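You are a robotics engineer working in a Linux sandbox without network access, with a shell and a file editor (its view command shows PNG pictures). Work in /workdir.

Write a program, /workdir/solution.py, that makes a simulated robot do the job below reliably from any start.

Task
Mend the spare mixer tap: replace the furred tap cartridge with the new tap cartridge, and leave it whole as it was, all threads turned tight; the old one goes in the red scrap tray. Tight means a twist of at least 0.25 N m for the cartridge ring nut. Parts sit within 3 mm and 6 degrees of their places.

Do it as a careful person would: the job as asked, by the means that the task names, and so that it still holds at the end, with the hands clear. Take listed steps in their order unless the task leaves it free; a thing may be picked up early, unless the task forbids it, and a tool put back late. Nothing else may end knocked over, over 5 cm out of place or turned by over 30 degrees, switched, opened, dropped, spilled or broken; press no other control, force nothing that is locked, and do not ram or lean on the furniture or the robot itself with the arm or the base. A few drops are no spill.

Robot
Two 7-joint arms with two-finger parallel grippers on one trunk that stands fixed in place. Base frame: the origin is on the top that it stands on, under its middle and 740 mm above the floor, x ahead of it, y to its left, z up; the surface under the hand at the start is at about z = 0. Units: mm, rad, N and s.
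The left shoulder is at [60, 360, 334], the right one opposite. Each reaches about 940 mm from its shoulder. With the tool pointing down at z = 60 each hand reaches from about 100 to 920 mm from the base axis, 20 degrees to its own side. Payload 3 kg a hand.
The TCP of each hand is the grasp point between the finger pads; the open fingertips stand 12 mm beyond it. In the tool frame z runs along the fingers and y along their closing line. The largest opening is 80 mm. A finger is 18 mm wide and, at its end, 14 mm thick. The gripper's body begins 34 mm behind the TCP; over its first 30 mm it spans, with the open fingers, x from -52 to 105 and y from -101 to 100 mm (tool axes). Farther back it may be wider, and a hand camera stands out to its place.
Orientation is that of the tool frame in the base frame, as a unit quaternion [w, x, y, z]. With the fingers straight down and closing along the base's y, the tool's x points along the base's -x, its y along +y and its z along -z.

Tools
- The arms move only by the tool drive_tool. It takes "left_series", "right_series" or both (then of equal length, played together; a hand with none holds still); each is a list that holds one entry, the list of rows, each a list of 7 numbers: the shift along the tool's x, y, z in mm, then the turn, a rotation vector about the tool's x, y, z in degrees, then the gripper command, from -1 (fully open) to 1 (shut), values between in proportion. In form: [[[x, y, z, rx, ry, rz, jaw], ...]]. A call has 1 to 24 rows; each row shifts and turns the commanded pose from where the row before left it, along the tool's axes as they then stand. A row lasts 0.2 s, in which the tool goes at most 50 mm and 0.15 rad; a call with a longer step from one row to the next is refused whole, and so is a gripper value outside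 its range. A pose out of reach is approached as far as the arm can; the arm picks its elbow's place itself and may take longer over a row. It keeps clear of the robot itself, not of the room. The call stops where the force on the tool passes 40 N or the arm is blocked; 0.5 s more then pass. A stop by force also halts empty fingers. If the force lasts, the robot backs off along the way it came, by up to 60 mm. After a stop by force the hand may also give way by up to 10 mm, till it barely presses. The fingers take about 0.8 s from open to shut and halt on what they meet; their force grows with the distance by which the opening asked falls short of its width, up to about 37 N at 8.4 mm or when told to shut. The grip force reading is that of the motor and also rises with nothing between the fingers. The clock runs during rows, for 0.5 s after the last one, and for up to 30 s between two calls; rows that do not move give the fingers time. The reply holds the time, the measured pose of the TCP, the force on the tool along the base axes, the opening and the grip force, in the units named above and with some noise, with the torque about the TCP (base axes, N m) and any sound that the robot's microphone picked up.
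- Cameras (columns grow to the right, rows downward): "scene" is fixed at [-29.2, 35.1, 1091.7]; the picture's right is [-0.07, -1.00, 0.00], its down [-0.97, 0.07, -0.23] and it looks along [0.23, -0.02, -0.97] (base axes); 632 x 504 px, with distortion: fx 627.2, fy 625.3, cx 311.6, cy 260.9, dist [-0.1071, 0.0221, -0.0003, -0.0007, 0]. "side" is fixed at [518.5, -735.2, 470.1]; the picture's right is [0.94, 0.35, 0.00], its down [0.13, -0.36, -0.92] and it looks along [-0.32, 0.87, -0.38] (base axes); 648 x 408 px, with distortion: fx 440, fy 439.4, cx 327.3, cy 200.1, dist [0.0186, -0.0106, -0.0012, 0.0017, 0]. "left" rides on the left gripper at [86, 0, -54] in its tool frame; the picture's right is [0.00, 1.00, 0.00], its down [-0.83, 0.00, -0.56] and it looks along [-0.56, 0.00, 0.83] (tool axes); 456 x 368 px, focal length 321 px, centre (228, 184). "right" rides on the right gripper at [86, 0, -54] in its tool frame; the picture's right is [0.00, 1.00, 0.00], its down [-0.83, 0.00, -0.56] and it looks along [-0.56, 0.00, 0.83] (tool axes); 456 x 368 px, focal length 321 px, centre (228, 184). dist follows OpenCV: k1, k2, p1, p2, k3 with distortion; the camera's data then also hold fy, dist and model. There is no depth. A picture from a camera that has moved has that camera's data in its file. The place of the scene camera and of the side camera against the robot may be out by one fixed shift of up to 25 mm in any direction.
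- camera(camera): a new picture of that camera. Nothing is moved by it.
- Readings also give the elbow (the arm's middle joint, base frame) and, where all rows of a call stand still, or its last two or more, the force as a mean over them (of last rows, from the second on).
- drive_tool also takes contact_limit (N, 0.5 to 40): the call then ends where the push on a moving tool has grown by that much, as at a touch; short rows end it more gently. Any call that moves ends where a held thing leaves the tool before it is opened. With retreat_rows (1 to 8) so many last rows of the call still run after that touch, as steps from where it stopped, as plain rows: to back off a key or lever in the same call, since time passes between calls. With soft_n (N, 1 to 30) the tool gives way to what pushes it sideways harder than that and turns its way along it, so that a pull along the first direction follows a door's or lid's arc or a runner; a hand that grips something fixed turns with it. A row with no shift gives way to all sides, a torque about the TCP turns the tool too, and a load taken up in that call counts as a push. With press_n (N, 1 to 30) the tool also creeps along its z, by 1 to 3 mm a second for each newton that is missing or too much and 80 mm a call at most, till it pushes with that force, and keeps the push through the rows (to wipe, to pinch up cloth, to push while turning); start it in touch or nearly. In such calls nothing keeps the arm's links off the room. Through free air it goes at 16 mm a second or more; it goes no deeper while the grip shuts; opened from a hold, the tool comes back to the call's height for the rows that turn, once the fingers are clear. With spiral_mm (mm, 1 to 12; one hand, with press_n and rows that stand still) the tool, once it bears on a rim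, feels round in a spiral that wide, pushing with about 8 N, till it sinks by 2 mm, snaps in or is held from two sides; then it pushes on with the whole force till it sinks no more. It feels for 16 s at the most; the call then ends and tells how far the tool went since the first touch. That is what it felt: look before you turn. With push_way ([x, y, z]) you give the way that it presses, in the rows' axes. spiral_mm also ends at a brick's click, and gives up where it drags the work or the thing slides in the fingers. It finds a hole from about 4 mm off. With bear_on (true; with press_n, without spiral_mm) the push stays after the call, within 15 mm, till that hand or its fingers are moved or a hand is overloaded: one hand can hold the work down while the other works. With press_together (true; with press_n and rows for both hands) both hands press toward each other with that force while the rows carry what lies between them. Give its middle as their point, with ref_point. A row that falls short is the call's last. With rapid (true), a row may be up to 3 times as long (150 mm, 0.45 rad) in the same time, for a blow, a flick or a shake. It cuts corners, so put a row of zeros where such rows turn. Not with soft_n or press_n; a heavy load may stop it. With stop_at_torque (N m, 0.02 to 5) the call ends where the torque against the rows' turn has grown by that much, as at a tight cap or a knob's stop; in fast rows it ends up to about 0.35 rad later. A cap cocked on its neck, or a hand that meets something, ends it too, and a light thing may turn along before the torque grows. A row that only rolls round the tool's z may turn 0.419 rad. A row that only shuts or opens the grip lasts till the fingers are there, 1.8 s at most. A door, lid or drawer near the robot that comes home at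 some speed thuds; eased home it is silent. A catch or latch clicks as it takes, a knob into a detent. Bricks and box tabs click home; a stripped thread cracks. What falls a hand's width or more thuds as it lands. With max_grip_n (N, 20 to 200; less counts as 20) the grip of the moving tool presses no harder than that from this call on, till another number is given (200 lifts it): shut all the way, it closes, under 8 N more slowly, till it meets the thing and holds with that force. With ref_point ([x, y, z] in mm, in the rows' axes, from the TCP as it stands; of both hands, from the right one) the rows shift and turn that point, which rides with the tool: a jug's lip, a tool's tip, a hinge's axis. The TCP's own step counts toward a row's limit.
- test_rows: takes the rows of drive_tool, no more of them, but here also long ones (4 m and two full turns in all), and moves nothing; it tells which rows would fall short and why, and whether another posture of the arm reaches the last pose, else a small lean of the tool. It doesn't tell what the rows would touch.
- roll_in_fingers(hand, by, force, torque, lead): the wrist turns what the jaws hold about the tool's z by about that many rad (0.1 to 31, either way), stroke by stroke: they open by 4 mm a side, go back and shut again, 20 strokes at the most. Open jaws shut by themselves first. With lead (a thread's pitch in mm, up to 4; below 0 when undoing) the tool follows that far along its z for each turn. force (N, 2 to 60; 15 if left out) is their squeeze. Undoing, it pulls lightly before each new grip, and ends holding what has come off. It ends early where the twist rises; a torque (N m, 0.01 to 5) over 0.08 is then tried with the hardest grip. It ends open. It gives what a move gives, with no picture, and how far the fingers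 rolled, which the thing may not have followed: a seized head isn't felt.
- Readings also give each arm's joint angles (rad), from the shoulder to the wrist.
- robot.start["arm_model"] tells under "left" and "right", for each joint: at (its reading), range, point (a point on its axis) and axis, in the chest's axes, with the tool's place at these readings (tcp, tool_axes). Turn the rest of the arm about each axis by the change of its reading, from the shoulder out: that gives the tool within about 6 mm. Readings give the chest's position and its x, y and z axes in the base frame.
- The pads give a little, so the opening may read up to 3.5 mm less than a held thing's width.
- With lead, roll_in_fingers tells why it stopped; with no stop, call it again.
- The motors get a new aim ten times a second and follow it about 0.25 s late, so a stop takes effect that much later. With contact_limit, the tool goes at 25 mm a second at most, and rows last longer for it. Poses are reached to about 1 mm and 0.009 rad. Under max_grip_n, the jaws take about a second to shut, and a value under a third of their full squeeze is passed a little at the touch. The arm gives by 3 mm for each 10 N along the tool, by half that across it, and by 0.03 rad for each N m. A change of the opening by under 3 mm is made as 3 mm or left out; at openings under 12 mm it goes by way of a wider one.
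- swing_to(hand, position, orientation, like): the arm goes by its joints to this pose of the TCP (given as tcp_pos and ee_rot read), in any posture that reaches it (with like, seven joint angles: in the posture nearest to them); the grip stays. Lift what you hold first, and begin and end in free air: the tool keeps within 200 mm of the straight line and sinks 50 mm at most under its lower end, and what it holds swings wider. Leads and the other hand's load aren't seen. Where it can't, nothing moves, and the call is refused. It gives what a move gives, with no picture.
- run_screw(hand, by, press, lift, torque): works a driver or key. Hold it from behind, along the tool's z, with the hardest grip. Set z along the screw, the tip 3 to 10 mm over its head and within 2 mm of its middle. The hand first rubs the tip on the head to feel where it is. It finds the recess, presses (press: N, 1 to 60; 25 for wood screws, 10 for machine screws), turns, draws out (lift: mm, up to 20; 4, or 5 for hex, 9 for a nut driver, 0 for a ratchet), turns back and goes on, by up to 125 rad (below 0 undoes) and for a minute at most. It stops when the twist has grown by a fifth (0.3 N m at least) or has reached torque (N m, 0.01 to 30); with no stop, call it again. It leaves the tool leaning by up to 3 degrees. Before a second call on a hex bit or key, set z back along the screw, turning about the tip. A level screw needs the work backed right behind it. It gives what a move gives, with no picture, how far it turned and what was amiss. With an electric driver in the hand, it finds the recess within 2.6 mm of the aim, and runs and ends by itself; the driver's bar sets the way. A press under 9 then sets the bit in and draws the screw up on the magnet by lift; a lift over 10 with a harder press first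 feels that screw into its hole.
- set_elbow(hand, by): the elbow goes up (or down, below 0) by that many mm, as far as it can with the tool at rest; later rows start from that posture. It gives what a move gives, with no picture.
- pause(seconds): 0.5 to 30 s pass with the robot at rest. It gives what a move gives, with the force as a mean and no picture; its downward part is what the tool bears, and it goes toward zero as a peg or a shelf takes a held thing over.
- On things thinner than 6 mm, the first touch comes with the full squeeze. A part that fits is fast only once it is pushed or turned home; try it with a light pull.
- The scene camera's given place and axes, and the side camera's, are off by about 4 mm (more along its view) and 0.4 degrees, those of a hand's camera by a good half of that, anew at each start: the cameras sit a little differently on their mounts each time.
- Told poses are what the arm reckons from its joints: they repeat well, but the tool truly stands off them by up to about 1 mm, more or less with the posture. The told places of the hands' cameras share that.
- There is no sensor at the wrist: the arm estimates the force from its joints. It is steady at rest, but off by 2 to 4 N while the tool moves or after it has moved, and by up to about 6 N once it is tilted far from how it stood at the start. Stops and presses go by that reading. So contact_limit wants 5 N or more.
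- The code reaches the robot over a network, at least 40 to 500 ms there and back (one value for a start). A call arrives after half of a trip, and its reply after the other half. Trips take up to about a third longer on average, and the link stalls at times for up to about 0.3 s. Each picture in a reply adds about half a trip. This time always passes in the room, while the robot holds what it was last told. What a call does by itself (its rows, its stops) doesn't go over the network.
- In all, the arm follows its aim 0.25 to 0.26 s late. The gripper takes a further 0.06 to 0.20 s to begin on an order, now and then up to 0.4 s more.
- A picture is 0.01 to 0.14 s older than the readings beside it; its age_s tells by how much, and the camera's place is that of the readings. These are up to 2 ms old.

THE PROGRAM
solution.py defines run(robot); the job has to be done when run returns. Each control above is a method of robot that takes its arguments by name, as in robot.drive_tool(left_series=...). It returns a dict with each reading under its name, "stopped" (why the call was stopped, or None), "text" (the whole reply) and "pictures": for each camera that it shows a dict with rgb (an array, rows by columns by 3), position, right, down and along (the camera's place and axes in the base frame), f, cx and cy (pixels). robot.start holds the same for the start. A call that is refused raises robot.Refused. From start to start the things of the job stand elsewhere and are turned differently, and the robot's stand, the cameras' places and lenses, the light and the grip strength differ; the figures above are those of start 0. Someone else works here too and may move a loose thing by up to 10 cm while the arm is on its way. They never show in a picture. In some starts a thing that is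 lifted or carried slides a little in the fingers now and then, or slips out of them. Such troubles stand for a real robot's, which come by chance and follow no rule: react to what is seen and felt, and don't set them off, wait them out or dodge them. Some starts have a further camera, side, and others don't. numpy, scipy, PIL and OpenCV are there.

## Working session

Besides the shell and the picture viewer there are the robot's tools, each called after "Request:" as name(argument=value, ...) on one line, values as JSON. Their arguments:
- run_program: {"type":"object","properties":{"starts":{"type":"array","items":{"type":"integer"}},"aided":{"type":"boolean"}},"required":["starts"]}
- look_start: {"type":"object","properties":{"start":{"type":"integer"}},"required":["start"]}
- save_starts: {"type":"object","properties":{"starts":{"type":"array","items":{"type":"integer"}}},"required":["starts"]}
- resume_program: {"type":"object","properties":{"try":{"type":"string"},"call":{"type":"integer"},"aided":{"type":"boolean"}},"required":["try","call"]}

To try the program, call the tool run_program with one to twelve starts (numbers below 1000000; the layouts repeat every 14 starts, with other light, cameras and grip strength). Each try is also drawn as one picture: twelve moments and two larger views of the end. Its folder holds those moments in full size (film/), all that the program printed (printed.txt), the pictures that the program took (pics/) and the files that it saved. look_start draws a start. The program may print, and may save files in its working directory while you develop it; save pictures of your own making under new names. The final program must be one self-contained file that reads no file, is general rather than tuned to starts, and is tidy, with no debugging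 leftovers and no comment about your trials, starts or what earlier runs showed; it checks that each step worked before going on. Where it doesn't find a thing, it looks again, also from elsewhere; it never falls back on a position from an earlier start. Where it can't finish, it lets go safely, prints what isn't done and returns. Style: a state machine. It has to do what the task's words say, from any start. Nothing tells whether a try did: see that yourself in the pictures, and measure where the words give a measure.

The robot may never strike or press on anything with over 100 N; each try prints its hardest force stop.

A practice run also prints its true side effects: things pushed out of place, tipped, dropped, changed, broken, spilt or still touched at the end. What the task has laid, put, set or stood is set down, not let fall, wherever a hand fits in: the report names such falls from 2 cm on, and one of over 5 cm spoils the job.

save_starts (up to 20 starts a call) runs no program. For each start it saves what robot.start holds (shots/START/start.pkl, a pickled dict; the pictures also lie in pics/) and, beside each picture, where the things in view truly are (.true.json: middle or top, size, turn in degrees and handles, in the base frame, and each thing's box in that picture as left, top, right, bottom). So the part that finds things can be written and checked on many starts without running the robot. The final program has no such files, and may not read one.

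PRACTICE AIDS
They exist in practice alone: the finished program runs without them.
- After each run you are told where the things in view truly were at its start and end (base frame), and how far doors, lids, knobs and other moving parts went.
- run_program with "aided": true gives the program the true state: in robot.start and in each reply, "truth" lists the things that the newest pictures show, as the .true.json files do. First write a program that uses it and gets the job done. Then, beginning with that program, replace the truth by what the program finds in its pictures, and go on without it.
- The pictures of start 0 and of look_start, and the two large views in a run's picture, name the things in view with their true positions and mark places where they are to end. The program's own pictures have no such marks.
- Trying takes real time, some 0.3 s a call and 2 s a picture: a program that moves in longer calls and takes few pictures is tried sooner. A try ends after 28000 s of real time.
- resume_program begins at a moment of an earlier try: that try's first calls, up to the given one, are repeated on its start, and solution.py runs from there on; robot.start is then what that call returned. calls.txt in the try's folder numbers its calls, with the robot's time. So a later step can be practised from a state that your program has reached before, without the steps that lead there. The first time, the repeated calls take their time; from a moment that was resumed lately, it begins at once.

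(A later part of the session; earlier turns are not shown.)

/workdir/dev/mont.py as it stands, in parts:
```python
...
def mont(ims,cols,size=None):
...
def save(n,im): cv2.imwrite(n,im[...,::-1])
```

```bash
cd /workdir/runs/095_start109; grep -n "state\|STATE\|->" dbg.txt | head -5; sed -n 1,6p dbg.txt | cut -c1-200; grep -n -E "^ *(3[0-9][0-9]|4[0-2][0-9]) " dbg.txt | head -3; awk 'NR>=330 && NR<=480' dbg.txt | cut -c1-190
```

```text
0 t0 SURVEY  
  2 drive r t4 [381.8 -90.4 429.5] 40.1 0.1 F[ 0.4  0.1 -0.2] Mz-0.12 o80.0 g0 q3 0.1  
  3 swing r t5 [381.7 -90.1 429.6] 40.0 -0.1 F[ 0.3 -0.3 -0.5] Mz-0.08 o80.0 g0 q3 0.0  
  5 drive l t7 [423.6 570.8 429.7] 30.1 -0.3 F[-0.4  1.6  1.7] Mz0.0 o80.0 g0 q3 -0.1  
  6 swing l t8 [423.8 569.6 429.8] 29.8 -0.1 F[0.  0.4 1. ] Mz0.13 o80.0 g0 q3 0.0  
  7 pic scene ['survey', 'g'] 
317:  300 drive l t516 [353.9 339.7 100.3] -109.1 -0.1 F[ 3.8 -2.4  1.9] Mz0.01 o49.4 g42 q3 -1.2  
318:  301 drive l t517 [353.9 339.7 100.3] -109.0 -0.1 F[ 2.5 -1.3 -1.3] Mz-0.06 o49.4 g42 q3 -1.2  
319:  302 drive l t519 [353.9 339.7 100.3] -109.0 -0.1 F[ 1.1 -0.6 -1.8] Mz-0.02 o49.6 g23 q3 -1.2  
  313 drive l t541 [353.6 339.7  98.6] -109.3 -0.4 F[ 6.2 -1.  -0.1] Mz0.0 o49.0 g42 q3 -1.2  
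  314 drive l t542 [353.6 339.7  98.6] -109.4 -0.4 F[2.7 0.3 0.2] Mz-0.01 o49.2 g22 q3 -1.2  
  315 drive l t544 [353.6 339.7  98.5] -109.4 -0.4 F[ 2.6  0.2 -0.1] Mz-0.03 o66.1 g0 q3 -1.2  
  316 drive l t546 [353.1 340.4  98.9] 11.4 -0.1 F[ 0.   0.8 -0.4] Mz-0.08 o66.1 g0 q3 -0.7  
  317 drive l t547 [353.5 339.2  99.6] 10.6 -0.1 F[-0.9  0.4 -1. ] Mz-0.08 o66.1 g0 q3 -0.7  
  318 drive l t550 [353.3 339.7  99.4] 10.3 -0.2 F[-2.3  1.6 -0.5] Mz-0.21 o49.2 g42 q3 -0.7  
  319 drive l t554 [354. 340.  99.] -109.6 -0.2 F[-0.5  5.3  4.8] Mz0.13 o49.2 g42 q3 -1.2  
  320 drive l t555 [354. 340.  99.] -109.7 -0.2 F[0.  1.9 0.8] Mz0.13 o49.2 g42 q3 -1.2  
  321 drive l t556 [354. 340.  99.] -109.7 -0.2 F[0.2 0.3 0.7] Mz0.12 o49.6 g22 q3 -1.2  
  322 drive l t558 [353.9 340.1  99. ] -109.7 -0.2 F[ 0.8  0.2 -1. ] Mz0.11 o66.5 g0 q3 -1.2  
  323 drive l t560 [353.5 338.8  98.9] 10.9 0.1 F[ 2.5  1.  -1.5] Mz0.12 o66.5 g0 q3 -0.7  
  324 drive l t562 [353.1 339.3  98.7] 10.3 0.0 F[ 0.8  1.6 -0.5] Mz0.2 o49.0 g42 q3 -0.7  
  325 drive l t565 [353.8 340.1  98.2] -109.7 -0.1 F[1.3 5.9 3.3] Mz-0.02 o49.0 g42 q3 -1.2  
  326 drive l t566 [353.8 340.1  98.2] -109.7 -0.2 F[ 2.7  4.9 -1.2] Mz0.04 o49.0 g42 q3 -1.2  
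  327 drive l t568 [353.8 340.1  98.2] -109.6 -0.2 F[ 2.7  4.9 -0.8] Mz-0.04 o49.2 g23 q3 -1.2  
  328 drive l t570 [353.7 340.1  98.2] -109.6 -0.2 F[ 2.2  0.9 -0.6] Mz-0.02 o66.3 g0 q3 -1.2  
  329 drive l t572 [352.9 338.8  98. ] 10.7 0.4 F[ 0.5  1.1 -0.9] Mz-0.18 o66.3 g0 q3 -0.7  
  330 drive l t575 [353.6 339.6  98. ] 10.6 0.4 F[ 0.2  3.2 -0.3] Mz-0.19 o49.0 g42 q3 -0.7  
  331 drive l t578 [354.2 340.1  97.5] -109.6 -0.4 F[-1.2  4.5  2.2] Mz-0.09 o49.0 g41 q3 -1.1  
  332 drive l t579 [354.2 340.   97.5] -109.7 -0.5 F[ 0.2  4.2 -1.4] Mz-0.09 o49.0 g42 q3 -1.2  
  333 drive l t581 [354.2 340.   97.5] -109.7 -0.5 F[ 0.5 -0.5 -1.4] Mz-0.04 o49.2 g23 q3 -1.2  
  334 drive l t583 [354.2 340.1  97.4] -109.7 -0.5 F[ 0.5 -0.8 -1.8] Mz-0.12 o66.1 g0 q3 -1.2  
  335 drive l t585 [353.4 338.6  97.9] 11.0 -0.1 F[-0.6  2.1 -0.6] Mz-0.07 o66.1 g0 q3 -0.7  
  336 drive l t586 [354.3 339.8  97.9] 10.1 -0.1 F[ 2.2  1.5 -1. ] Mz-0.14 o66.1 g0 q3 -0.7  
  337 drive l t588 [354.3 339.8  97.8] 10.1 -0.1 F[ 2.2  1.6 -0.9] Mz-0.16 o49.4 g42 q3 -0.7  
  338 drive l t590 [354.1 339.5  97.7] -40.3 0.1 F[-2.3 -3.1  3.8] Mz0.16 o49.2 g42 q3 -0.9  
  339 drive l t592 [354.1 339.5  97.7] -40.3 0.1 F[-1.1 -2.5 -0.1] Mz0.14 o49.2 g42 q3 -0.9  
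  340 drive l t593 [354.1 339.5  97.7] -40.5 0.2 F[0.3 0.2 0.1] Mz0.11 o49.6 g23 q3 -0.9  
  341 drive l t595 [354.1 339.5  97.6] -40.5 0.2 F[ 0.1  0.6 -0.9] Mz0.13 o65.5 g0 q3 -0.9  
  342 drive l t596 [354.9 340.4  97.4] 10.3 0.2 F[-0.8  0.7  0.7] Mz0.04 o65.5 g0 q3 -0.7  
  343 drive l t598 [353.5 339.7  97.6] 10.4 0.2 F[ 1.4  1.6 -0.5] Mz0.04 o65.5 g0 q3 -0.7  
  344 drive l t600 [353.4 339.5  98.1] 10.3 0.0 F[ 1.2 -0.9  0.5] Mz-0.01 o49.0 g43 q3 -0.7  
  345 roll_ l t606 [353.4 339.7  97.9] -18.4 0.2 F[ 1.4  0.7 -0.8] Mz-0.12 o73.9 g0 q3 -0.8  ['fingers rolled: 0.506', 'strokes: 1']
    345 roll False  
  346 drive l t607 [353.4 339.7  97.9] -18.4 0.2 F[ 1.4  0.7 -0.8] Mz-0.12 o73.9 g0 q3 -0.8  
  347 drive l t608 [353.4 339.7  97.8] -18.4 0.2 F[ 1.4  0.7 -0.8] Mz-0.13 o65.9 g0 q3 -0.8  
  348 drive l t610 [353.6 339.7  97.8] 11.3 0.2 F[ 1.5  1.4 -1.6] Mz0.03 o65.9 g0 q3 -0.7  
  349 drive l t612 [353.5 339.5  97.8] 10.9 0.2 F[ 1.2  1.2 -1.8] Mz0.06 o48.6 g42 q3 -0.7  
  350 roll_ l t617 [353.1 338.6  98.6] -17.8 0.1 F[ 1.   2.5 -1.8] Mz0.03 o73.5 g0 q3 -0.8  ['fingers rolled: 0.506', 'strokes: 1']
    350 roll False  
  351 drive l t619 [353.3 338.8  97.8] -17.8 0.1 F[ 0.6  1.4 -0.4] Mz0.02 o73.5 g0 q3 -0.8  
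  352 drive l t620 [353.3 338.8  97.8] -17.8 0.1 F[ 0.6  1.4 -0.4] Mz0.01 o65.5 g0 q3 -0.8  
  353 drive l t622 [354.  340.5  97.6] 11.1 0.1 F[ 2.1  0.6 -0.7] Mz0.04 o65.5 g0 q3 -0.7  
  354 drive l t624 [354.2 339.8  97.6] 10.8 0.2 F[ 2.9 -2.  -1.1] Mz-0.08 o49.0 g42 q3 -0.7  
  355 roll_ l t629 [354.2 339.5  97.5] -8.9 0.0 F[-0.2  2.2  1.4] Mz-0.04 o69.7 g0 q3 -0.7 the force on the tool passed its limit at 40 N (the readings ['stops so far: 1, the hardest at 40 N
    355 roll False  
  356 drive l t630 [354.1 339.6  97.4] -8.9 -0.1 F[ 0.9  0.5 -0.5] Mz-0.05 o69.5 g0 q3 -0.7  ['stops so far: 1, the hardest at 40 N']
  357 drive l t631 [354.1 339.6  97.3] -8.9 -0.1 F[ 0.8  0.5 -0.5] Mz-0.06 o65.5 g0 q3 -0.7  ['stops so far: 1, the hardest at 40 N']
  358 drive l t632 [354.5 340.3  97.3] 10.9 -0.1 F[-0.6  1.6  0.7] Mz-0.07 o65.5 g0 q3 -0.7  ['stops so far: 1, the hardest at 40 N']
  359 drive l t635 [354.5 339.9  97.9] 11.0 0.2 F[ 2.6  0.9 -0.6] Mz-0.17 o48.8 g40 q3 -0.6  ['stops so far: 1, the hardest at 40 N']
  360 roll_ l t648 [354.2 339.8  97.5] 1.8 -0.1 F[ 1.5  0.6 -1.7] Mz-0.25 o73.7 g0 q3 -0.7 the twist at the wrist rose to the torque asked for ['stops so far: 1, the hardest at 40 N', 'finge
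    360 roll True  
  361 drive l t650 [354.2 339.8  97.5] 1.8 -0.1 F[ 1.7  0.3 -1.9] Mz-0.23 o79.6 g0 q3 -0.7  ['stops so far: 1, the hardest at 40 N']
  362 drive l t651 [353.9 339.7 133.2] 1.8 -0.0 F[0.2 2.1 0.2] Mz-0.05 o79.6 g0 q3 -0.7  ['stops so far: 1, the hardest at 40 N']
  363 drive l t653 [354.1 340.4 162.8] 1.8 -0.1 F[-1.2  0.4 -0.3] Mz0.11 o79.6 g0 q3 -0.6  ['stops so far: 1, the hardest at 40 N']
  364 set_e l t654 [354.2 340.4 162.8] 1.8 -0.1 F[-1.   0.3 -0.2] Mz0.1 o79.6 g0 q3 -0.6  ['left hand out of reach, approached as far as the arm can: row 1', 'stops so far: 1, the hardest at
  365 pic left ['check_seat', 'g'] 
    365 see_on_tap  [351.7 338.   84.5] 45.7 share 0.50
    365 check_seat True  share 0.50
365 t654 FETCH lever left
  366 drive l t656 [354.2 340.4 162.8] 1.8 -0.1 F[-1.1  0.3 -0.3] Mz0.11 o75.6 g0 q3 -0.6  ['stops so far: 1, the hardest at 40 N']
  367 set_e l t657 [354.2 340.4 162.8] 1.8 -0.1 F[-1.1  0.3 -0.2] Mz0.14 o75.6 g0 q3 -0.6  ['left hand out of reach, approached as far as the arm can: row 1', 'stops so far: 1, the hardest a
  369 drive l t661 [276.3 473.6  96.7] 73.7 -25.1 F[ 2.8 -1.  -3. ] Mz-0.29 o75.6 g0 q3 -1.1  ['stops so far: 1, the hardest at 40 N']
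  370 set_e l t662 [276.7 473.6  96.8] 73.5 -25.0 F[ 2.4 -0.6 -3.6] Mz-0.24 o75.6 g0 q3 -0.9  ['stops so far: 1, the hardest at 40 N']
  371 pic left ['see_again', 'g'] 
    371 see_again True lever [265.2 443.8  20.7] h-106 t90 share 0.35
  372 drive l t666 [268.  450.9  46. ] 73.9 -24.9 F[ 1.5  0.5 -2.1] Mz-0.27 o75.6 g0 q3 -0.9  ['stops so far: 1, the hardest at 40 N']
  373 pic left ['see_again', 'g'] 
    373 see_again True lever [267.7 443.3  20.7] h-107 t90 share 0.42
  374 drive l t669 [266.3 438.8  20.3] 72.9 -25.4 F[1.3 1.7 0.2] Mz0.06 o75.6 g0 q3 -0.8  ['stops so far: 1, the hardest at 40 N']
  375 drive l t672 [266.3 438.9  20.3] 72.9 -25.3 F[1.5 1.9 1. ] Mz0.05 o41.6 g42 q3 -0.8  ['stops so far: 1, the hardest at 40 N']
  376 drive l t674 [272.  457.5  61.1] 72.9 -25.4 F[ 1.8  1.1 -1.2] Mz-0.2 o41.6 g42 q3 -1.0  ['stops so far: 1, the hardest at 40 N']
  377 pic left ['lift', 'fetch'] 
    377 see_held  [-4.   0.7  2.3] up -115.3 share 0.23
377 t674 MOUNT lever left
377 t674 PARK lever left
  379 drive l t680 [342.9 553.7  82.1] -0.1 -75.5 F[ 0.3  0.9 -3.5] Mz-0.31 o41.6 g42 q3 -0.7  ['stops so far: 1, the hardest at 40 N']
  380 set_e l t682 [341.9 553.8  82.4] 0.1 -75.3 F[ 0.8  3.  -1.2] Mz-0.08 o41.6 g42 q3 -0.3  ['stops so far: 1, the hardest at 40 N']
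  381 pic left ['touch_down', 'park'] 
    381 see_held  [-4.  -0.5  1.8] up -115.3 share 0.11
  382 drive l t686 [342.7 553.4  41.7] 0.1 -75.5 F[ 0.6  1.1 -2.3] Mz-0.12 o41.6 g42 q3 -0.3  ['stops so far: 1, the hardest at 40 N']
  383 drive l t688 [342.6 553.5  41.5] 0.0 -75.3 F[ 0.3  1.1 -2.2] Mz-0.1 o41.8 g23 q3 -0.3  ['stops so far: 1, the hardest at 40 N']
  384 drive l t690 [342.6 553.6  41.4] -0.0 -75.4 F[ 0.   1.3 -1.6] Mz-0.06 o67.8 g0 q3 -0.3  ['stops so far: 1, the hardest at 40 N']
  385 drive l t691 [376.4 553.6  50.5] 0.0 -75.3 F[ 0.1  0.5 -1.8] Mz-0.13 o67.8 g0 q3 -0.2  ['stops so far: 1, the hardest at 40 N']
  386 drive l t692 [375.7 553.4 105.5] 0.0 -75.3 F[ 1.4  2.7 -0.2] Mz-0.12 o67.8 g0 q3 -0.3  ['stops so far: 1, the hardest at 40 N']
   PRINT Looking for the lever.
386 t692 SEARCH lever left
  387 drive l t694 [375.7 553.4 105.2] -0.0 -75.2 F[ 0.8  2.6 -0.1] Mz-0.15 o80.0 g0 q3 -0.3  ['stops so far: 1, the hardest at 40 N']
  389 drive l t697 [306.5 527.8 182.6] 45.1 -14.9 F[ 0.6  0.2 -2. ] Mz-0.21 o80.0 g0 q3 -0.4  ['stops so far: 1, the hardest at 40 N']
  390 pic left ['look_at', 'search'] 
    390 guesses  [([312.0, 559.0, 27.0], 177), ([311.0, 565.0, 27.0], 177), ([172.0, 618.0, 21.0], 90)] share 0.28
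  391 drive l t705 [306.8 527.7 182.6] 44.9 -15.0 F[ 1.3  0.3 -1.9] Mz-0.24 o80.0 g0 q3 -0.4  ['stops so far: 1, the hardest at 40 N']
  393 drive l t708 [312.1 559.9 105.3] -15.2 -14.5 F[ 1.1  0.  -0.6] Mz0.07 o80.0 g0 q3 -0.4  ['stops so far: 1, the hardest at 40 N']
  394 pic left ['look_at', 'confirm'] 
    394 confirm  lever [318.6 565.   18.1] h-226 t88 share 0.31
394 t708 FETCH lever left
  395 drive l t713 [312.  559.9 105. ] -15.0 -14.5 F[ 2.  -1.3 -0.9] Mz0.05 o75.8 g0 q3 -0.4  ['stops so far: 1, the hardest at 40 N']
  397 drive l t715 [314.7 567.3 104.3] -31.2 0.3 F[0.8 0.  0.7] Mz0.0 o75.8 g0 q3 -0.6  ['stops so far: 1, the hardest at 40 N']
  398 pic left ['see_again', 'g'] 
    398 see_again True lever [319.1 565.   18.1] h-226 t88 share 0.34
  399 drive l t719 [315.6 566.9  46.3] -31.1 0.1 F[ 0.2  0.7 -1.1] Mz-0.04 o75.8 g0 q3 -0.3  ['stops so far: 1, the hardest at 40 N']
  400 pic left ['see_again', 'g'] 
    400 see_again True lever [319.3 565.   18.1] h-226 t88 share 0.42
  401 drive l t722 [315.7 566.8  18.5] -31.1 -0.1 F[ 1.1 -0.1 -1.1] Mz0.17 o75.8 g0 q3 -0.0  ['stops so far: 1, the hardest at 40 N']
  402 drive l t725 [315.8 566.8  18.7] -31.1 0.3 F[-0.1  0.2 -0.2] Mz0.11 o41.2 g42 q3 -0.0  ['stops so far: 1, the hardest at 40 N']
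  403 drive l t727 [315.5 566.7  60.8] -31.1 0.5 F[ 0.5 -0.6 -2.7] Mz-0.16 o41.2 g42 q3 -0.5  ['stops so far: 1, the hardest at 40 N']
  404 pic left ['lift', 'fetch'] 
    404 see_held  [-4.  -0.3 -0.3] up -87.9 share 0.07
404 t727 MOUNT lever left
404 t727 PARK lever left
  406 drive l t732 [337.3 541.8  55.8] -0.5 -49.5 F[ 3.2  1.5 -2.8] Mz0.02 o41.2 g42 q3 -0.8  ['stops so far: 1, the hardest at 40 N']
  407 set_e l t734 [337.3 542.5  55.9] 0.0 -49.4 F[ 1.9  1.3 -2.3] Mz0.05 o41.2 g42 q3 -0.4  ['stops so far: 1, the hardest at 40 N']
  408 pic left ['touch_down', 'park'] 
    408 see_held  [-4.  -1.2  1.1] up -87.9 share 0.30
  409 drive l t739 [337.3 541.9  16.1] 0.0 -49.4 F[ 2.1  1.5 -1.8] Mz0.03 o41.2 g42 q3 -0.4  ['stops so far: 1, the hardest at 40 N']
  410 drive l t740 [337.2 541.8  15.9] 0.0 -49.4 F[ 1.9  1.5 -1.7] Mz0.05 o41.2 g22 q3 -0.4  ['stops so far: 1, the hardest at 40 N']
  411 drive l t742 [337.1 541.9  15.3] 0.0 -49.3 F[ 2.   1.4 -1.4] Mz0.05 o67.5 g0 q3 -0.4  ['stops so far: 1, the hardest at 40 N']
  412 drive l t743 [364.1 541.7  39.2] 0.0 -49.3 F[ 0.5  0.9 -3.6] Mz-0.18 o67.5 g0 q3 -0.4  ['stops so far: 1, the hardest at 40 N']
  413 drive l t745 [363.7 542.  104.5] 0.1 -49.3 F[ 1.2  0.6 -1.5] Mz-0.15 o67.5 g0 q3 -0.5  ['stops so far: 1, the hardest at 40 N']
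   PRINT Looking for the lever.
413 t745 SEARCH lever left
  414 drive l t747 [363.7 542.  104.1] 0.0 -49.3 F[ 1.1  0.5 -1.5] Mz-0.15 o80.0 g0 q3 -0.5  ['stops so far: 1, the hardest at 40 N']
  416 drive l t749 [299.4 523.1 182.3] 29.8 -14.9 F[ 2.9  0.2 -1.7] Mz-0.16 o80.0 g0 q3 -0.5  ['stops so far: 1, the hardest at 40 N']
  417 set_e l t750 [299.5 523.1 182. ] 29.7 -15.0 F[ 3.6  1.5 -2.8] Mz-0.15 o80.0 g0 q3 -0.4  ['stops so far: 1, the hardest at 40 N']
  418 pic left ['look_at', 'search'] 
    418 guesses  [([175.0, 625.0, 21.0], 90)] share 0.02
    418 confirm   share 0.02
  420 drive l t758 [424.8 571.5 429.4] 29.8 -0.2 F[ 1.3  1.8 -4.6] Mz0.03 o80.0 g0 q3 -0.3  ['stops so far: 1, the hardest at 40 N']
  421 drive l t759 [423.5 569.8 430. ] 29.8 0.1 F[-1.1  0.9 -3.2] Mz0.11 o80.0 g0 q3 -0.3  ['stops so far: 1, the hardest at 40 N']
  422 swing l t761 [423.7 569.7 429. ] 29.8 -0.1 F[ 1.8 -0.5 -1.1] Mz0.12 o80.0 g0 q3 0.0  ['stops so far: 1, the hardest at 40 N']
  423 pic scene ['places_to_search', 'search'] 
  424 drive l t763 [423.6 569.8 429.2] 29.8 0.0 F[ 1.8 -0.5 -1.1] Mz0.13 o80.0 g0 q3 0.0  ['stops so far: 1, the hardest at 40 N']
  426 drive l t767 [165.5 184.1 185.7] -45.2 -29.9 F[ 0.1  1.4 -1.2] Mz0.09 o80.0 g0 q3 0.7  ['stops so far: 1, the hardest at 40 N']
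  427 set_e l t768 [165.9 184.3 186.1] -45.0 -29.9 F[ 0.1  1.1 -2.8] Mz-0.05 o80.0 g0 q3 0.3  ['stops so far: 1, the hardest at 40 N']
  428 pic left ['look_at', 'search'] 
    428 guesses  [([153.0, 202.0, 25.0], 90), ([261.0, 297.0, 21.0], 90), ([197.0, 178.0, 25.0], 90)] share 0.22
  429 drive l t778 [165.9 184.2 186.5] -44.9 -30.0 F[ 0.1  1.  -1.6] Mz-0.06 o80.0 g0 q3 0.3  ['stops so far: 1, the hardest at 40 N']
  431 drive l t781 [140.2 185.2 104.7] -90.2 -30.2 F[ 1.6 -0.1 -1.5] Mz0.19 o80.0 g0 q3 0.1  ['stops so far: 1, the hardest at 40 N']
  432 pic left ['look_at', 'confirm'] 
    432 confirm   share 0.16
  433 drive l t784 [139.9 184.9 104.9] -90.0 -30.2 F[ 1.6 -0.1 -1.2] Mz0.18 o80.0 g0 q3 0.1  ['stops so far: 1, the hardest at 40 N']
  435 drive l t786 [273.3 269.  104.5] -89.9 -30.0 F[ 2.3  0.9 -1.1] Mz0.09 o80.0 g0 q3 -0.2  ['stops so far: 1, the hardest at 40 N']
  436 pic left ['look_at', 'confirm'] 
    436 confirm   share -0.02
  437 drive l t789 [273.2 268.7 104.6] -90.1 -30.1 F[ 2.3  0.7 -1. ] Mz0.11 o80.0 g0 q3 -0.2  ['stops so far: 1, the hardest at 40 N']
  439 drive l t791 [208.8 170.4 105.2] -90.2 -15.0 F[ 2.4  1.  -1.6] Mz0.18 o80.0 g0 q3 -0.9  ['stops so far: 1, the hardest at 40 N']
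  440 set_e l t792 [209.  170.6 105.2] -90.1 -15.0 F[ 2.3  0.9 -1.7] Mz0.16 o80.0 g0 q3 -0.9  ['left hand out of reach, approached as far as the arm can: row 1', 'stops so far: 1, the hardes
  441 pic left ['look_at', 'confirm'] 
    441 confirm   share 0.01
  442 drive l t796 [209.  170.6 105.2] -90.1 -15.0 F[ 2.3  1.  -1.6] Mz0.19 o80.0 g0 q3 -0.9  ['stops so far: 1, the hardest at 40 N']
  443 set_e l t797 [209.  170.6 105.2] -90.1 -15.0 F[ 2.3  1.  -1.7] Mz0.2 o80.0 g0 q3 -0.9  ['left hand out of reach, approached as far as the arm can: row 1', 'stops so far: 1, the hardest
```

```bash
cd /workdir/dev/src; cat e_motion.py
```

```text
# ------------------------------------------------------------------------------------ motion

LAYERS = np.linspace(0, 275, 16)    # whatever is large and has not been seen past counts as this high
MARGIN = 22.0                       # by so much a large thing may be mapped too big
STIFFNESS = 2.3                     # N for each mm that the hand is held back along its fingers
MAST = [((0, 0, 0), (0, 0, 60), 45), ((-60, 0, 92), (50, 0, 92), 33), ((-10, 0, 100), (-190, 0, 1000), 24)]

# The hand in the tool's axes: balls (x, y, z, radius), corners (x, z), and points of the fingers from their pads.
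FINGERTIP = 12.3
HAND = np.array([(x, y, z, 27) for x in (-24, 8) for y in (-76, -38, 0, 38, 76) for z in (-60, -85)]
                + [(86, 0, -54, 22), (55, 0, -72, 16), (-46, 0, -48, 8)]
                + [(0, 0, z, 54) for z in (-130, -175, -220)], float)
TIP_CORNERS = np.array([(-9, FINGERTIP), (9, FINGERTIP)])
BODY_CORNERS = np.array([(-52, -44.5), (96, -49), (-52, -130)])
FINGERS = np.array(list(product((-9.5, 0, 9.5), (-22, -12, -1.5, 1.5, 12, 22), np.arange(13, -35, -4.0))))
CAMERA, CAMERA_AIM = np.array([86.0, 0.0, -54.0]), np.array([-0.62, 0.0, 0.78])
NO_LOAD = np.zeros((0, 4))

# Balls along the forearm: how far back from the wrist, how far inward, and their radius.
FOREARM = np.array([(0, 0, 56), (0, 78, 54), (75, 80, 45), (145, 50, 48), (215, 0, 58)], float)


def hang(corners, pitch):
    """How far the lowest of these corners of the hand is under the TCP."""
    pitch = np.radians(pitch)
    return (np.stack([np.sin(pitch), np.cos(pitch)], axis=-1) @ corners.T).max(axis=-1)


def least_height(pitch):
    """How low over a level surface the TCP may go."""
    return max(hang(TIP_CORNERS, pitch), hang(BODY_CORNERS, pitch) + 4.5)


def straddles(pose, width, part, lie):
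    """Tell whether the fingers, at this pose and so wide apart, are clear of the part."""
    fingers = lie.local(Lie.of_tool(pose).at(FINGERS + np.sign(FINGERS) * [0, width / 2, 0]))
    return not any(solid.holds(fingers).any() for solid in part.solids)


class Block:
    """An upright box with rounded corners; with no half length and half width, a cylinder."""

    def __init__(self, place, height, radius, heading=0.0, half=(0.0, 0.0)):
        self.middle, self.height, self.radius = point(place, 0), height, radius
        self.axes, self.half = level(heading + np.array([0.0, 90.0])), np.array(half, float)

    def corners(self):
        ways = level(np.arange(15, 360, 30.0))
        rim = self.middle + (np.sign(ways @ self.axes.T) * self.half) @ self.axes + self.radius * ways
        return np.vstack([rim, rim + self.height * UP])

    def distance(self, points):
        aside = np.linalg.norm(np.maximum(abs((points - self.middle) @ self.axes.T) - self.half, 0), axis=-1)
        return np.hypot(np.maximum(aside - self.radius, 0), np.maximum(points[..., 2] - self.height, 0))


class Room:
    """What the hands must keep clear of."""

    def __init__(self):
        self.to_wall = np.zeros(GRID.shape[:2])
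        self.to_clutter = np.zeros((len(LAYERS), *GRID.shape[:2]))
        self.things = {}        # name: blocks
        self.arms = []

    def columns(self):
        return MAST + [(point(arm.shoulder, 0), point(arm.shoulder, z), radius)
                       for arm in self.arms for z, radius in ((70, 82), (334, 60))]

    def map(self, overhead, close, small):
        """Map the large things and the walls. Space is free where a view shows the table through it."""
        def shows_table(view, z=0.0):
            return ndimage.binary_erosion(view.from_above(view.table, GRID + z * UP) > 0.5, iterations=1 + int(z / 100))

        def around(place, radius):
            return apart(GRID, place) < radius

        seen = np.any([shows_table(view) for view in overhead], axis=0)
        hidden = [(overhead[0].on_level(overhead[0].project(point(arm.shoulder, z)), 0), 110 + z / 6)
                  for arm in self.arms for z in range(0, 420, 30)]
        free = np.any([seen, GRID[..., 0] < 0] + [around(*patch) for patch in small + hidden], axis=0)
        solid = cv2.morphologyEx((~free).astype(np.uint8), cv2.MORPH_CLOSE, disc(3))
        large = cv2.dilate(cv2.morphologyEx(solid, cv2.MORPH_OPEN, disc(90 / CELL)), disc(44 / CELL)) & solid
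        bare = np.any([shows_table(view) for view in close], axis=0)
        footing = cv2.morphologyEx(large & ~bare, cv2.MORPH_OPEN, disc(9))
        large = ndimage.binary_propagation(footing, mask=large)     # with no footing, it was only hidden from above
        empty = [np.any([~large] + [shows_table(view, z) for view in overhead + close], axis=0) for z in LAYERS]
        self.to_clutter = ndimage.distance_transform_edt(empty, sampling=(LAYERS[1], CELL, CELL))

        for view in close:
            seen |= shows_table(view) & around(view.origin, 1.3 * view.origin[2])
        inside = cv2.morphologyEx(seen.astype(np.uint8), cv2.MORPH_OPEN, disc(6)).astype(bool)
        for arm in self.arms:
            inside |= around(arm.shoulder, 170) | around(arm.home, 140)
        hull = cv2.convexHull(np.argwhere(inside)[:, ::-1].astype(np.int32))
        self.to_wall = ndimage.distance_transform_edt(cv2.fillConvexPoly(np.zeros_like(solid), hull, 1)) * CELL - 20

    def clearance(self, centres, radii, mover=None, ignore=()):
        """How far each of these balls is from the nearest obstacle, the table apart."""
        z = centres[..., 2]
        cells = np.array([z / LAYERS[1], *np.moveaxis((centres - GRID[0, 0])[..., :2] / CELL, -1, 0)])
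        gap = np.hypot(ndimage.map_coordinates(self.to_clutter, cells, order=1, mode="nearest"),
                       np.maximum(z - LAYERS[-1], 0)) + MARGIN * ("margin" in ignore)
        gap = np.minimum(gap, ndimage.map_coordinates(self.to_wall, cells[1:], order=1, mode="nearest"))
        for name, blocks in self.things.items():
            for block in () if name in ignore else blocks:
                gap = np.minimum(gap, block.distance(centres))
        limbs = [limb for arm in self.arms if arm is not mover and "arms" not in ignore for limb in arm.limbs()]
        for a, b, radius in () if "robot" in ignore else self.columns() + limbs:
            gap = np.minimum(gap, distance_to_segment(centres, np.array(a, float), np.array(b, float)) - radius)
        return gap - radii


class Arm:
    """One arm: its reach, its way round obstacles, and the calls that move it."""

    UPPER, FORE, WRIST_BACK, WRIST_ASIDE = 326.6, 392.8, 207.0, 88.0
    SPAN = (196.0, 702.0)       # least and greatest distance from the shoulder to the wrist
    ROOMY, TIGHT = 16.0, 3.0    # the clearance wanted on the way, and the least at a grasp

    def __init__(self, robot, side, room):
        self.robot, self.side, self.room = robot, side, room
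        self.reply = robot.start
        self.shoulder = np.array([60.0, 360.0 if side == "left" else -360.0, 334.0])
        self.twist_middle = 45.0 if side == "right" else -45.0
        self.pose = np.zeros(5)                     # the commanded pose
        self.pose = self.home = self.measured()
        self.way_back = None                        # where its sweep out of the way began
        self.opening = 80.0                         # the commanded opening
        self.load = NO_LOAD                         # balls round the held part, in the tool's axes
        self.grip = 0.0                             # the opening at which that part is held
        self.latched = False                        # whether the last catch that it heard snapped in, or popped out
        self.barred = []                            # poses at which it has fallen short or met something
        self.mount = np.zeros(6)                    # the error of the hand camera's told place
        room.arms.append(self)

    # Readings.

    def call(self, control, **arguments):
        self.reply = getattr(self.robot, control)(**arguments)
        for sound in re.findall(r"\b(?:snap|pop)\b", self.reply["text"]):
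            self.latched = sound == "snap"

    def read(self, name):
        return np.array(self.reply[f"{self.side}_{name}"], float)

    def tool(self):
        return Lie(self.read("tcp_pos"), Rotation.from_quat(np.roll(self.read("ee_rot"), -1)).as_matrix())

    def measured(self):
        pose = pose_of(self.read("tcp_pos"), self.tool().axes)
        pose[3] = self.pose[3] + wrap(pose[3] - self.pose[3])
        return pose

    def force(self):
        return self.read("mean force" if f"{self.side}_mean force" in self.reply else "wrist_force")

    def look(self):
        return View(self.robot.camera(camera=self.side)["pictures"][self.side]).correct(self.mount)

    # The arm's shape, reckoned for the posture with the elbow up.

    def polar(self, pose):
        """Bearing and distance from the shoulder, height, twist of the wrist, and pitch."""
        away = pose[..., :3] - self.shoulder
        twist = wrap(pose[..., 3] - bearing(away) - self.twist_middle) + self.twist_middle
        return np.stack([bearing(away), np.hypot(away[..., 0], away[..., 1]), pose[..., 2], twist, pose[..., 4]], -1)

    def unpolar(self, polar):
        place = self.shoulder + level(polar[..., 0]) * polar[..., 1:2]
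        return np.stack([place[..., 0], place[..., 1], polar[..., 2], polar[..., 0] + polar[..., 3], polar[..., 4]], -1)

    def joints(self, poses):
        """The elbow, the wrist, and the margin of reach at these poses."""
        fingers = tool_axes(poses)[..., 2]
        flange = poses[..., :3] - self.WRIST_BACK * fingers
        across = level(bearing(flange - self.shoulder) + 90)
        aside = unit(np.cross(fingers, across))
        wrist = flange - self.WRIST_ASIDE * aside
        span = np.linalg.norm(wrist - self.shoulder, axis=-1, keepdims=True)
        toward = (wrist - self.shoulder) / span
        along = (self.UPPER ** 2 - self.FORE ** 2 + span ** 2) / (2 * span)
        upward = unit(UP - toward * toward[..., 2:])
        elbow = self.shoulder + along * toward + np.sqrt(np.maximum(self.UPPER ** 2 - along ** 2, 0)) * upward
        polar = self.polar(poses)
        forearm = unit(wrist - elbow)
        bend = np.degrees(np.arctan2((forearm * aside).sum(axis=-1), (forearm * fingers).sum(axis=-1)))
        skew = np.degrees(np.arcsin(abs((fingers * across).sum(axis=-1))))
        margins = [span[..., 0] - self.SPAN[0], self.SPAN[1] - span[..., 0],
                   1.5 * (bend + 19), 3 * (30 + np.clip(bend, 0, 45) / 3 - skew),
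                   150 - abs(polar[..., 3] - self.twist_middle), 156 - abs(polar[..., 0])]
        return elbow, wrist, np.min(margins, axis=0)

    def posture(self, pose):
        """The joint angles of the posture with the elbow up, near enough to choose it by."""
        elbow, wrist, _ = self.joints(pose)
        turn = bearing(wrist - self.shoulder)
        upper, fore, fingers = (np.degrees(np.arctan2(limb @ level(turn), limb[2])) for limb in
                                (elbow - self.shoulder, wrist - elbow, tool_axes(pose)[:, 2]))
        upper, fore, mirror = upper - 14.6, fore % 360 + 12.1, np.sign(self.twist_middle)
        twist = self.polar(pose)[3] + wrap(self.polar(pose)[0] - turn)
        return np.radians([mirror * turn, upper, 0, fore - upper, 0, wrap(fingers - fore), -mirror * twist])

    def limbs(self):
        elbow, wrist, _ = self.joints(self.pose)
        across, axes = level(self.polar(self.pose)[0] + 90), tool_axes(self.pose)
        palm = self.pose[:3] - 60 * axes[:, 2]
        return [(self.shoulder - 70 * across, self.shoulder + 70 * across, 52), (self.shoulder, elbow, 62),
                (elbow, wrist, 70), (wrist, palm, 70), (palm - 70 * axes[:, 1], palm + 70 * axes[:, 1], 60)]

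    def clearance(self, poses, ignore=(), opening=None):
        """The clearance of the hand, its load and the forearm at each pose; below 0 if out of reach."""
        half = (self.opening if opening is None else opening) / 2
        fingers = [(0, sign * (half + out), z, radius) for sign in (-1, 1)
                   for out, z, radius in ((8, 2, 11), (11, -12, 13), (14, -26, 15))]
        balls = np.vstack([HAND, fingers, self.load])
        elbow, wrist, reach = self.joints(poses)
        centres = poses[..., None, :3] + balls[:, :3] @ np.swapaxes(tool_axes(poses), -1, -2)
        inward = level(bearing(wrist - self.shoulder) + 2 * self.twist_middle)
        forearm = wrist[..., None, :] + FOREARM[:, :2] @ np.stack([unit(elbow - wrist), inward], axis=-2)
        gaps = self.room.clearance(np.concatenate([centres, forearm], axis=-2), np.r_[balls[:, 3], FOREARM[:, 2]],
                                   self, ignore)
        over_table = poses[..., 2] - hang(BODY_CORNERS, poses[..., 4])
        return np.where(reach < 0, reach - 100, np.minimum(gaps.min(axis=-1), over_table))

    # Planning.

    def cost(self, poses, back, ignore=(), opening=None):
        """What speaks against each pose, come to from so far back: little room, a folded arm, a twisted wrist."""
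        way = np.stack([backed_off(poses, distance) for distance in np.linspace(0, back, 3 if back else 1)])
        room = self.clearance(way, ignore, opening).min(axis=0)
        strain = np.maximum(30 - self.joints(poses)[2], 0) + abs(self.polar(poses)[..., 3]) / 20
        for pose in self.barred:
            strain += 50 * (apart(poses, pose) + abs(wrap(poses[..., 3:] - pose[3:])).sum(axis=-1) < 70)
        return np.where(room > self.TIGHT, strain - np.minimum(room, 40) / 2 - np.minimum(room, 15) + 35, np.inf)

    def routes(self, goal):
        """Free ways to the goal, the lowest first; each is a list of legs, each an array of poses."""
        a, b = self.polar(self.pose), self.polar(goal)
        ends = self.clearance(np.array([self.pose, goal]))
        wanted = min(self.ROOMY, ends.min() - 1)
        share = np.linspace(0, 1, 21)[:, None]
        early, late = np.clip(2.5 * share, 0, 1), np.clip(2.5 * share - 1.5, 0, 1)
        turns = [(share, share), (early, early), (late, late)]
        if abs(a[4] - b[4]) > 20:
            turns += [(early, late), (late, early)]
        low, high = sorted((a[2], b[2]))
        rises = (0, 25, 55, 90, 140, 200, 270, 340, -90, -180)
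        heights = [None] + [high + rise for rise in rises if high + rise >= low]
        for height, bulge, turn in product(heights, (0, 60, -60, 140, -140), turns):
            across = a + (b - a) * np.hstack([share, share, share, *turn])
            across[:, 1] += bulge * np.sin(np.pi * share[:, 0])
            if height is not None:
                across[:, 2] = height
            legs = [np.linspace(a, across[0], 9), across, np.linspace(across[-1], b, 9)]
            legs = [self.unpolar(leg) for leg in legs if np.ptp(leg, axis=0).max() > 0.01]
            way = np.vstack([goal, *legs])
            away = np.minimum(*(np.linalg.norm((way - end)[:, :3], axis=1) for end in (self.pose, goal)))
            if (self.clearance(way) >= np.maximum(wanted, np.minimum(away / 8 - 8, 7))).all():
                yield legs

    def series(self, poses, openings=None):
        poses = np.vstack([self.pose, poses])
        axes = tool_axes(poses)
        shifts = np.einsum("nij,ni->nj", axes[:-1], np.diff(poses[:, :3], axis=0))
        turns = Rotation.from_matrix(np.swapaxes(axes[:-1], 1, 2) @ axes[1:]).as_rotvec(degrees=True)
        grips = 1 - np.array(openings or [self.opening] * len(shifts)) / 40
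        return {f"{self.side}_series": [np.c_[shifts, turns, grips].tolist()]}

    def can_follow(self, poses):
        return not self.robot.test_rows(**self.series(poses)).get(f"{self.side} hand would fall short")

    def can_turn(self, start, end):
        """Tell whether the hand, now above the start, could turn to its yaw, go down to it and turn on to the end."""
        above = raised(start, self.pose[2] - start[2])
        turn = self.polar(start)[3] - self.polar(self.pose)[3]
        return self.can_follow([*np.linspace(above - [0, 0, 0, turn, 0], above, 4), *np.linspace(start, end, 4)])

    # Moving.

    def drive(self, poses, openings=None, **options):
        """Play these poses, one a row. Tells whether the call was stopped by a touch or a twist."""
        for first in range(0, len(poses), 24):
            batch = np.array(poses[first:first + 24])
            self.call("drive_tool", **self.series(batch, openings), **options)
            stopped = self.reply["stopped"] or ""
            short = "as far as the arm can" in self.reply["text"] or "arm near" in stopped
            self.pose = batch[-1]
            if stopped or short:
                self.pose = raised(self.measured(), -self.force()[2] / STIFFNESS)
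            if len(self.load) and self.read("opening") < self.grip - 3:
                raise Trouble("the part has slipped")
            if short or (stopped and not options) or "left the tool" in stopped:
                self.barred.append(batch[-1])
                kind = OutOfReach if short else Trouble
                raise kind(f"the {self.side} arm was stopped: {stopped or 'out of reach'}")
            if stopped:
                return True
        return False

    def steps(self, leg, step):
        """The leg cut into rows."""
        leg = np.vstack([self.pose, leg])
        leg[:, 3] = np.unwrap(leg[:, 3], period=360)
        change = np.diff(leg, axis=0)
        cost = np.maximum(np.linalg.norm(change[:, :3], axis=1) / step, np.hypot(change[:, 3], change[:, 4]) / 8)
        clock = np.r_[0, np.cumsum(cost + 1e-6)]
        ticks = np.linspace(0, clock[-1], int(np.ceil(clock[-1])) + 1)[1:]
        return np.stack([np.interp(ticks, clock, column) for column in leg.T], axis=1)

    def move(self, pose, step=20.0, rest=0, **options):
        """Go straight to the pose, and rest there for so many rows."""
        return self.drive([*self.steps([pose], step)] + [pose] * rest, **options)

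    def retreat(self, pose, **options):
        """Go straight toward the pose, as far as the arm can."""
        with suppress(OutOfReach):
            self.move(pose, **options)

    def travel(self, goal, then=()):
        """Go round the obstacles to the goal, if the arm can do that and then go on as told."""
        for _, legs in zip(range(5), self.routes(goal)):
            corners = [pose for leg in legs for pose in (leg[2::2] if len(leg) > 9 else leg[-1:])]
            if self.can_follow(corners + list(then) or [goal]):
                try:
                    for leg in legs:
                        self.drive(self.steps(leg, 25.0 if len(self.load) else 40.0))
                except OutOfReach:
                    return False
                return True
        return False

    def reach(self, poses, costs, back, onward=0.0):
        """Go and wait so far behind the best of these poses that the arm can go on to; return that pose."""
        poses = [poses[index] for index in np.argsort(costs)[:20] if np.isfinite(costs[index])]
        for _ in range(3):
            self.raise_elbow()
            for pose in poses:
                if self.travel(backed_off(pose, back), [raised(pose, onward)]):
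                    self.raise_elbow()
                    self.settle()
                    return pose
            if not poses or not self.make_room():
                break
        return None

    def make_room(self):
        """If the hand is hemmed in, go to a pose close by from which it can rise more freely."""
        shifts, share = (0, -50, 50), np.linspace(0, 1, 8)[:, None, None]
        changes = np.array(list(product(shifts, shifts, (0, 50), (0, -30, 30), (0, -self.pose[4], -20))))
        poses = self.pose + changes
        way = self.clearance(self.pose + share * changes)
        above = self.clearance(poses + share * np.outer(np.maximum(320 - poses[:, 2], 0), [0, 0, 1, 0, 0]))
        gains = np.minimum(above.min(axis=0), 25) - np.linalg.norm(changes, axis=1) / 20
        gains[way.min(axis=0) < min(way[0, 0], self.ROOMY) - 2] = -np.inf
        for index in np.argsort(-gains)[:10]:
            if gains[index] > gains[0] and self.can_follow([poses[index]]):
                self.move(poses[index], step=10)
                return True
        return False

    def settle(self, tolerance=1.1):
        """In free air: if the reckoned pose has drifted from the measured one, go to it anew."""
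        goal = self.pose
        for _ in range(2):
            error = self.measured() - goal
            if np.linalg.norm(error[:3]) > tolerance or abs(wrap(error[3:])).max() > 0.9:
                self.pose = self.measured()
                self.move(goal, rest=1)

    def jaws(self, *openings):
        """Take the fingers through these openings, one a row, and return the opening that they reach."""
        openings = np.clip(openings + openings[-1:], 0, 80).tolist()
        self.opening = openings[-1]
        self.drive([self.pose] * len(openings), openings)
        return float(self.read("opening"))

    def slacken(self):
        """Ease the squeeze before letting go, since opening from a hard grip can jolt the arm."""
        width = float(self.read("opening"))
        if self.opening == 0 and width > 16:
            self.jaws(width - 3, width - 3)

    def lower(self, pose):
        """Go down to the pose, the last of the way slowly, and stop at a touch."""
        near = raised(pose, np.clip(self.pose[2] - pose[2], 0, 9))
        rows = [*self.steps([near], 4), *np.linspace(near, pose, 6)[1:], pose, pose]
        self.drive(rows, contact_limit=9)

    def press(self, force, depth):
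        """Push straight down with up to this force, but no more than so deep, or till a catch snaps in."""
        z = floor = self.measured()[2]
        while (push := self.force()[2]) < force - 2 and z > floor - depth and not self.latched:
            self.move(raised(self.pose, -min(0.7 * (force - push) + 1, 9) / STIFFNESS), step=2, rest=3)
            sunk, z = z - self.measured()[2], self.measured()[2]
            if sunk < 0.4 and self.force()[2] < push + 1:
                break
        self.ease()

    def ease(self):
        """Take the push off what the hand bears on, without pulling at it."""
        z = self.measured()[2]
        for _ in range(3):
            if self.force()[2] > 6 and self.measured()[2] < z + 1:
                self.move(raised(self.pose, (self.force()[2] - 3) / STIFFNESS / 1.5), step=4, rest=2)
        self.pose = raised(self.measured(), -max(self.force()[2], 0) / STIFFNESS / 1.5)

    def feel_in(self):
        """Bear on a rim and feel round in a spiral, till what the hand holds sinks home."""
        self.drive([self.pose] * 3, press_n=12, spiral_mm=4)
        self.pose = self.measured()

    def roll(self, **options):
        """Let the wrist screw on what the fingers hold. Tells whether the twist rose to the torque asked."""
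        wrist = self.read("joint angles")[6]
        self.call("roll_in_fingers", hand=self.side, **options)
        turned = np.degrees(self.read("joint angles")[6] - wrist)
        self.pose = self.pose - [0, 0, 0, np.sign(self.twist_middle) * turned, 0]
        self.pose, self.opening = self.measured(), float(self.read("opening"))
        return "torque asked" in (self.reply["stopped"] or "")

    def untwist(self):
        """In free air: get back into the usual posture, if the wrist has been wound out of it."""
        self.raise_elbow()
        if abs(self.read("joint angles") - self.posture(self.pose)).max() > 0.8:
            if self.travel(raised(self.pose, max(330 - self.pose[2], 0))):
                self.swing(self.pose)

    def raise_elbow(self):
        rise = self.joints(self.pose)[0][2] - self.read("elbow")[2]
        if rise > 6:
            self.call("set_elbow", hand=self.side, by=float(rise + 10))

    def swing(self, pose):
        """Go to a pose in free air by the joints, into the posture with the elbow up."""
        turn = np.roll(Rotation.from_matrix(tool_axes(pose)).as_quat(), 1)
        try:
            self.call("swing_to", hand=self.side, position=pose[:3].tolist(), orientation=turn.tolist(),
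                      like=self.posture(pose).tolist())
        except self.robot.Refused:
            return
        self.pose = pose
        if self.reply["stopped"]:
            raise Stuck(f"the {self.side} arm has met something: {self.reply['stopped']}")

    def aloft(self, turn):
        """The high pose in which the arm points this way; behind the robot it stretches its elbow away."""
        distance = np.interp(np.abs(turn), (70, 110), (420, 490))
        return self.unpolar(np.stack(np.broadcast_arrays(turn, distance, 430.0, 0.0, 0.0), axis=-1))

    def sweep(self, turn):
        """Sweep round the shoulder till the arm points this way: slowly and by feel, as it may be unseen."""
        start = self.polar(self.pose)
        for end in np.linspace(start[0], turn, int(abs(turn - start[0]) // 50) + 2)[1:]:
            touched, arc = True, self.aloft(np.linspace(self.polar(self.pose)[0], end, 9))
            with suppress(OutOfReach):
                touched = self.drive(self.steps(arc[1:], 40.0), contact_limit=14)
            if touched:
                self.move(self.aloft(self.polar(self.pose)[0] - 8 * np.sign(turn - start[0])))
            self.swing(self.pose)
            if touched:
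                return


class Hold(NamedTuple):
    """A part in the fingers, with its lie in the tool's axes."""
    part: Part
    lie: Lie

    @property
    def upright_pitch(self):
        """The pitch at which the part would be upright."""
        return wrap(20 - np.degrees(np.arctan2(self.lie.axes[0, 2], -self.lie.axes[2, 2]))) - 20

    def pose_for(self, place, z, yaw, pitch=None):
        """The pose that has the part over the place, its lowest point at z; upright, if no pitch is given."""
        pose = pose_at(place, z, yaw, self.upright_pitch if pitch is None else pitch)
        lie = self.lie.out_of(Lie((0, 0, 0), tool_axes(pose)))
        pose[:3] -= point(lie.at(self.part.middle) if lie.tilt > 8 else lie.foot, self.part.lowest(lie))
        return pose

    def fall(self, pitch):
        """How far over a surface the part still is when the hand, at this pitch, can go no lower."""
        return max(least_height(pitch) - 1 - self.pose_for((0, 0), 0, 0, pitch)[2], 0)

    def best_pitch(self):
        """The pitch for putting the part down on its foot or else on its side, and what speaks against it."""
        def cost(pitch):
            tilt = abs(pitch - self.upright_pitch)
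            steady = tilt < self.part.tipping or abs(tilt - 90) < 3 and self.part is not NUT
            return (tilt + 1.5 * self.fall(pitch) if steady and self.fall(pitch) < 36 else 200 + abs(pitch) / 10), pitch

        pitches = np.linspace(np.clip(self.upright_pitch, -91, 50), 0, 47 if abs(self.upright_pitch) > 20 else 3)
        return min(map(cost, pitches))[::-1]
```

```bash
cd /workdir/runs/095_start109; ls pics | grep png | sed -n 1,200p | tr '\n' ' '; ls film; cat ../../dev/mont.py
```

```text
000_left.png 000_right.png 000_scene.png 000_side.png 008_scene.png 010_left.png 014_left.png 015_scene.png 020_left.png 026_left.png 030_left.png 035_left.png 039_left.png 042_left.png 043_scene.png 062_left.png 068_left.png 083_left.png 090_left.png 173_left.png 180_left.png 191_left.png 197_left.png 205_left.png 207_left.png 213_left.png 221_left.png 224_left.png 229_left.png 235_left.png 247_left.png 253_left.png 256_left.png 270_left.png 274_left.png 279_left.png 281_left.png 288_left.png 293_left.png 297_left.png 299_left.png 303_left.png 309_left.png 321_left.png 412_left.png 419_left.png 421_left.png 425_left.png 429_left.png 439_left.png 443_left.png 447_left.png 449_left.png 453_left.png 458_left.png 468_left.png 473_scene.png 478_left.png 482_left.png 486_left.png 491_left.png 501_left.png 505_left.png 510_left.png 514_left.png 519_left.png 524_left.png 534_right.png 540_right.png 549_left.png 553_left.png 558_left.png 563_left.png 568_left.png 572_left.png 576_left.png 580_scene.png 585_left.png 610_right.png 624_left.png 630_left.png 635_left.png 641_left.png 645_left.png 651_left.png 657_left.png 662_left.png 666_left.png 670_left.png 675_left.png 679_left.png 683_left.png 689_scene.png 694_left.png 699_left.png 703_left.png 707_left.png 711_left.png 716_left.png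 722_left.png 727_left.png 732_left.png 742_left.png 754_right.png 764_left.png 769_left.png 776_right.png 783_right.png 791_left.png 795_left.png 799_left.png 804_left.png 808_left.png 813_left.png 817_left.png 821_left.png 825_left.png 830_left.png 834_left.png 838_left.png 845_left.png 849_left.png 853_left.png 00_0s.png
01_41s.png
02_91s.png
03_146s.png
04_236s.png
05_364s.png
06_593s.png
07_734s.png
08_892s.png
09_1104s.png
10_1347s.png
11_1613s.png
import sys,pickle,numpy as np,cv2
def load(s): return pickle.load(open(f'/workdir/shots/{s}/start.pkl','rb'))
def mont(ims,cols,size=None):
    if size is None: size=(max(i.shape[1] for i in ims),max(i.shape[0] for i in ims))
    out=[]
    for i in ims:
        c=np.zeros((size[1],size[0],3),np.uint8)
        s=min(size[0]/i.shape[1],size[1]/i.shape[0])
        j=cv2.resize(i,None,fx=s,fy=s,interpolation=cv2.INTER_AREA if s<1 else cv2.INTER_CUBIC)
        c[:j.shape[0],:j.shape[1]]=j[:size[1],:size[0]]; out.append(c)
    while len(out)%cols: out.append(np.zeros_like(out[0]))
    return np.vstack([np.hstack(out[i:i+cols]) for i in range(0,len(out),cols)])
def save(n,im): cv2.imwrite(n,im[...,::-1])
```

```bash
cd /workdir/runs/095_start109/pics; python3 - <<'E'
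import sys; sys.path.insert(0,'/workdir/dev')
from mont import *
ims=[cv2.imread(n)[...,::-1].copy() for n in ['443_left.png','449_left.png','453_left.png','458_left.png','468_left.png','473_scene.png','478_left.png','043_scene.png','../film/07_734s.png']]
save('/tmp/m109.png',mont(ims,3,(560,450)))
E
```

```text
(no output)
```

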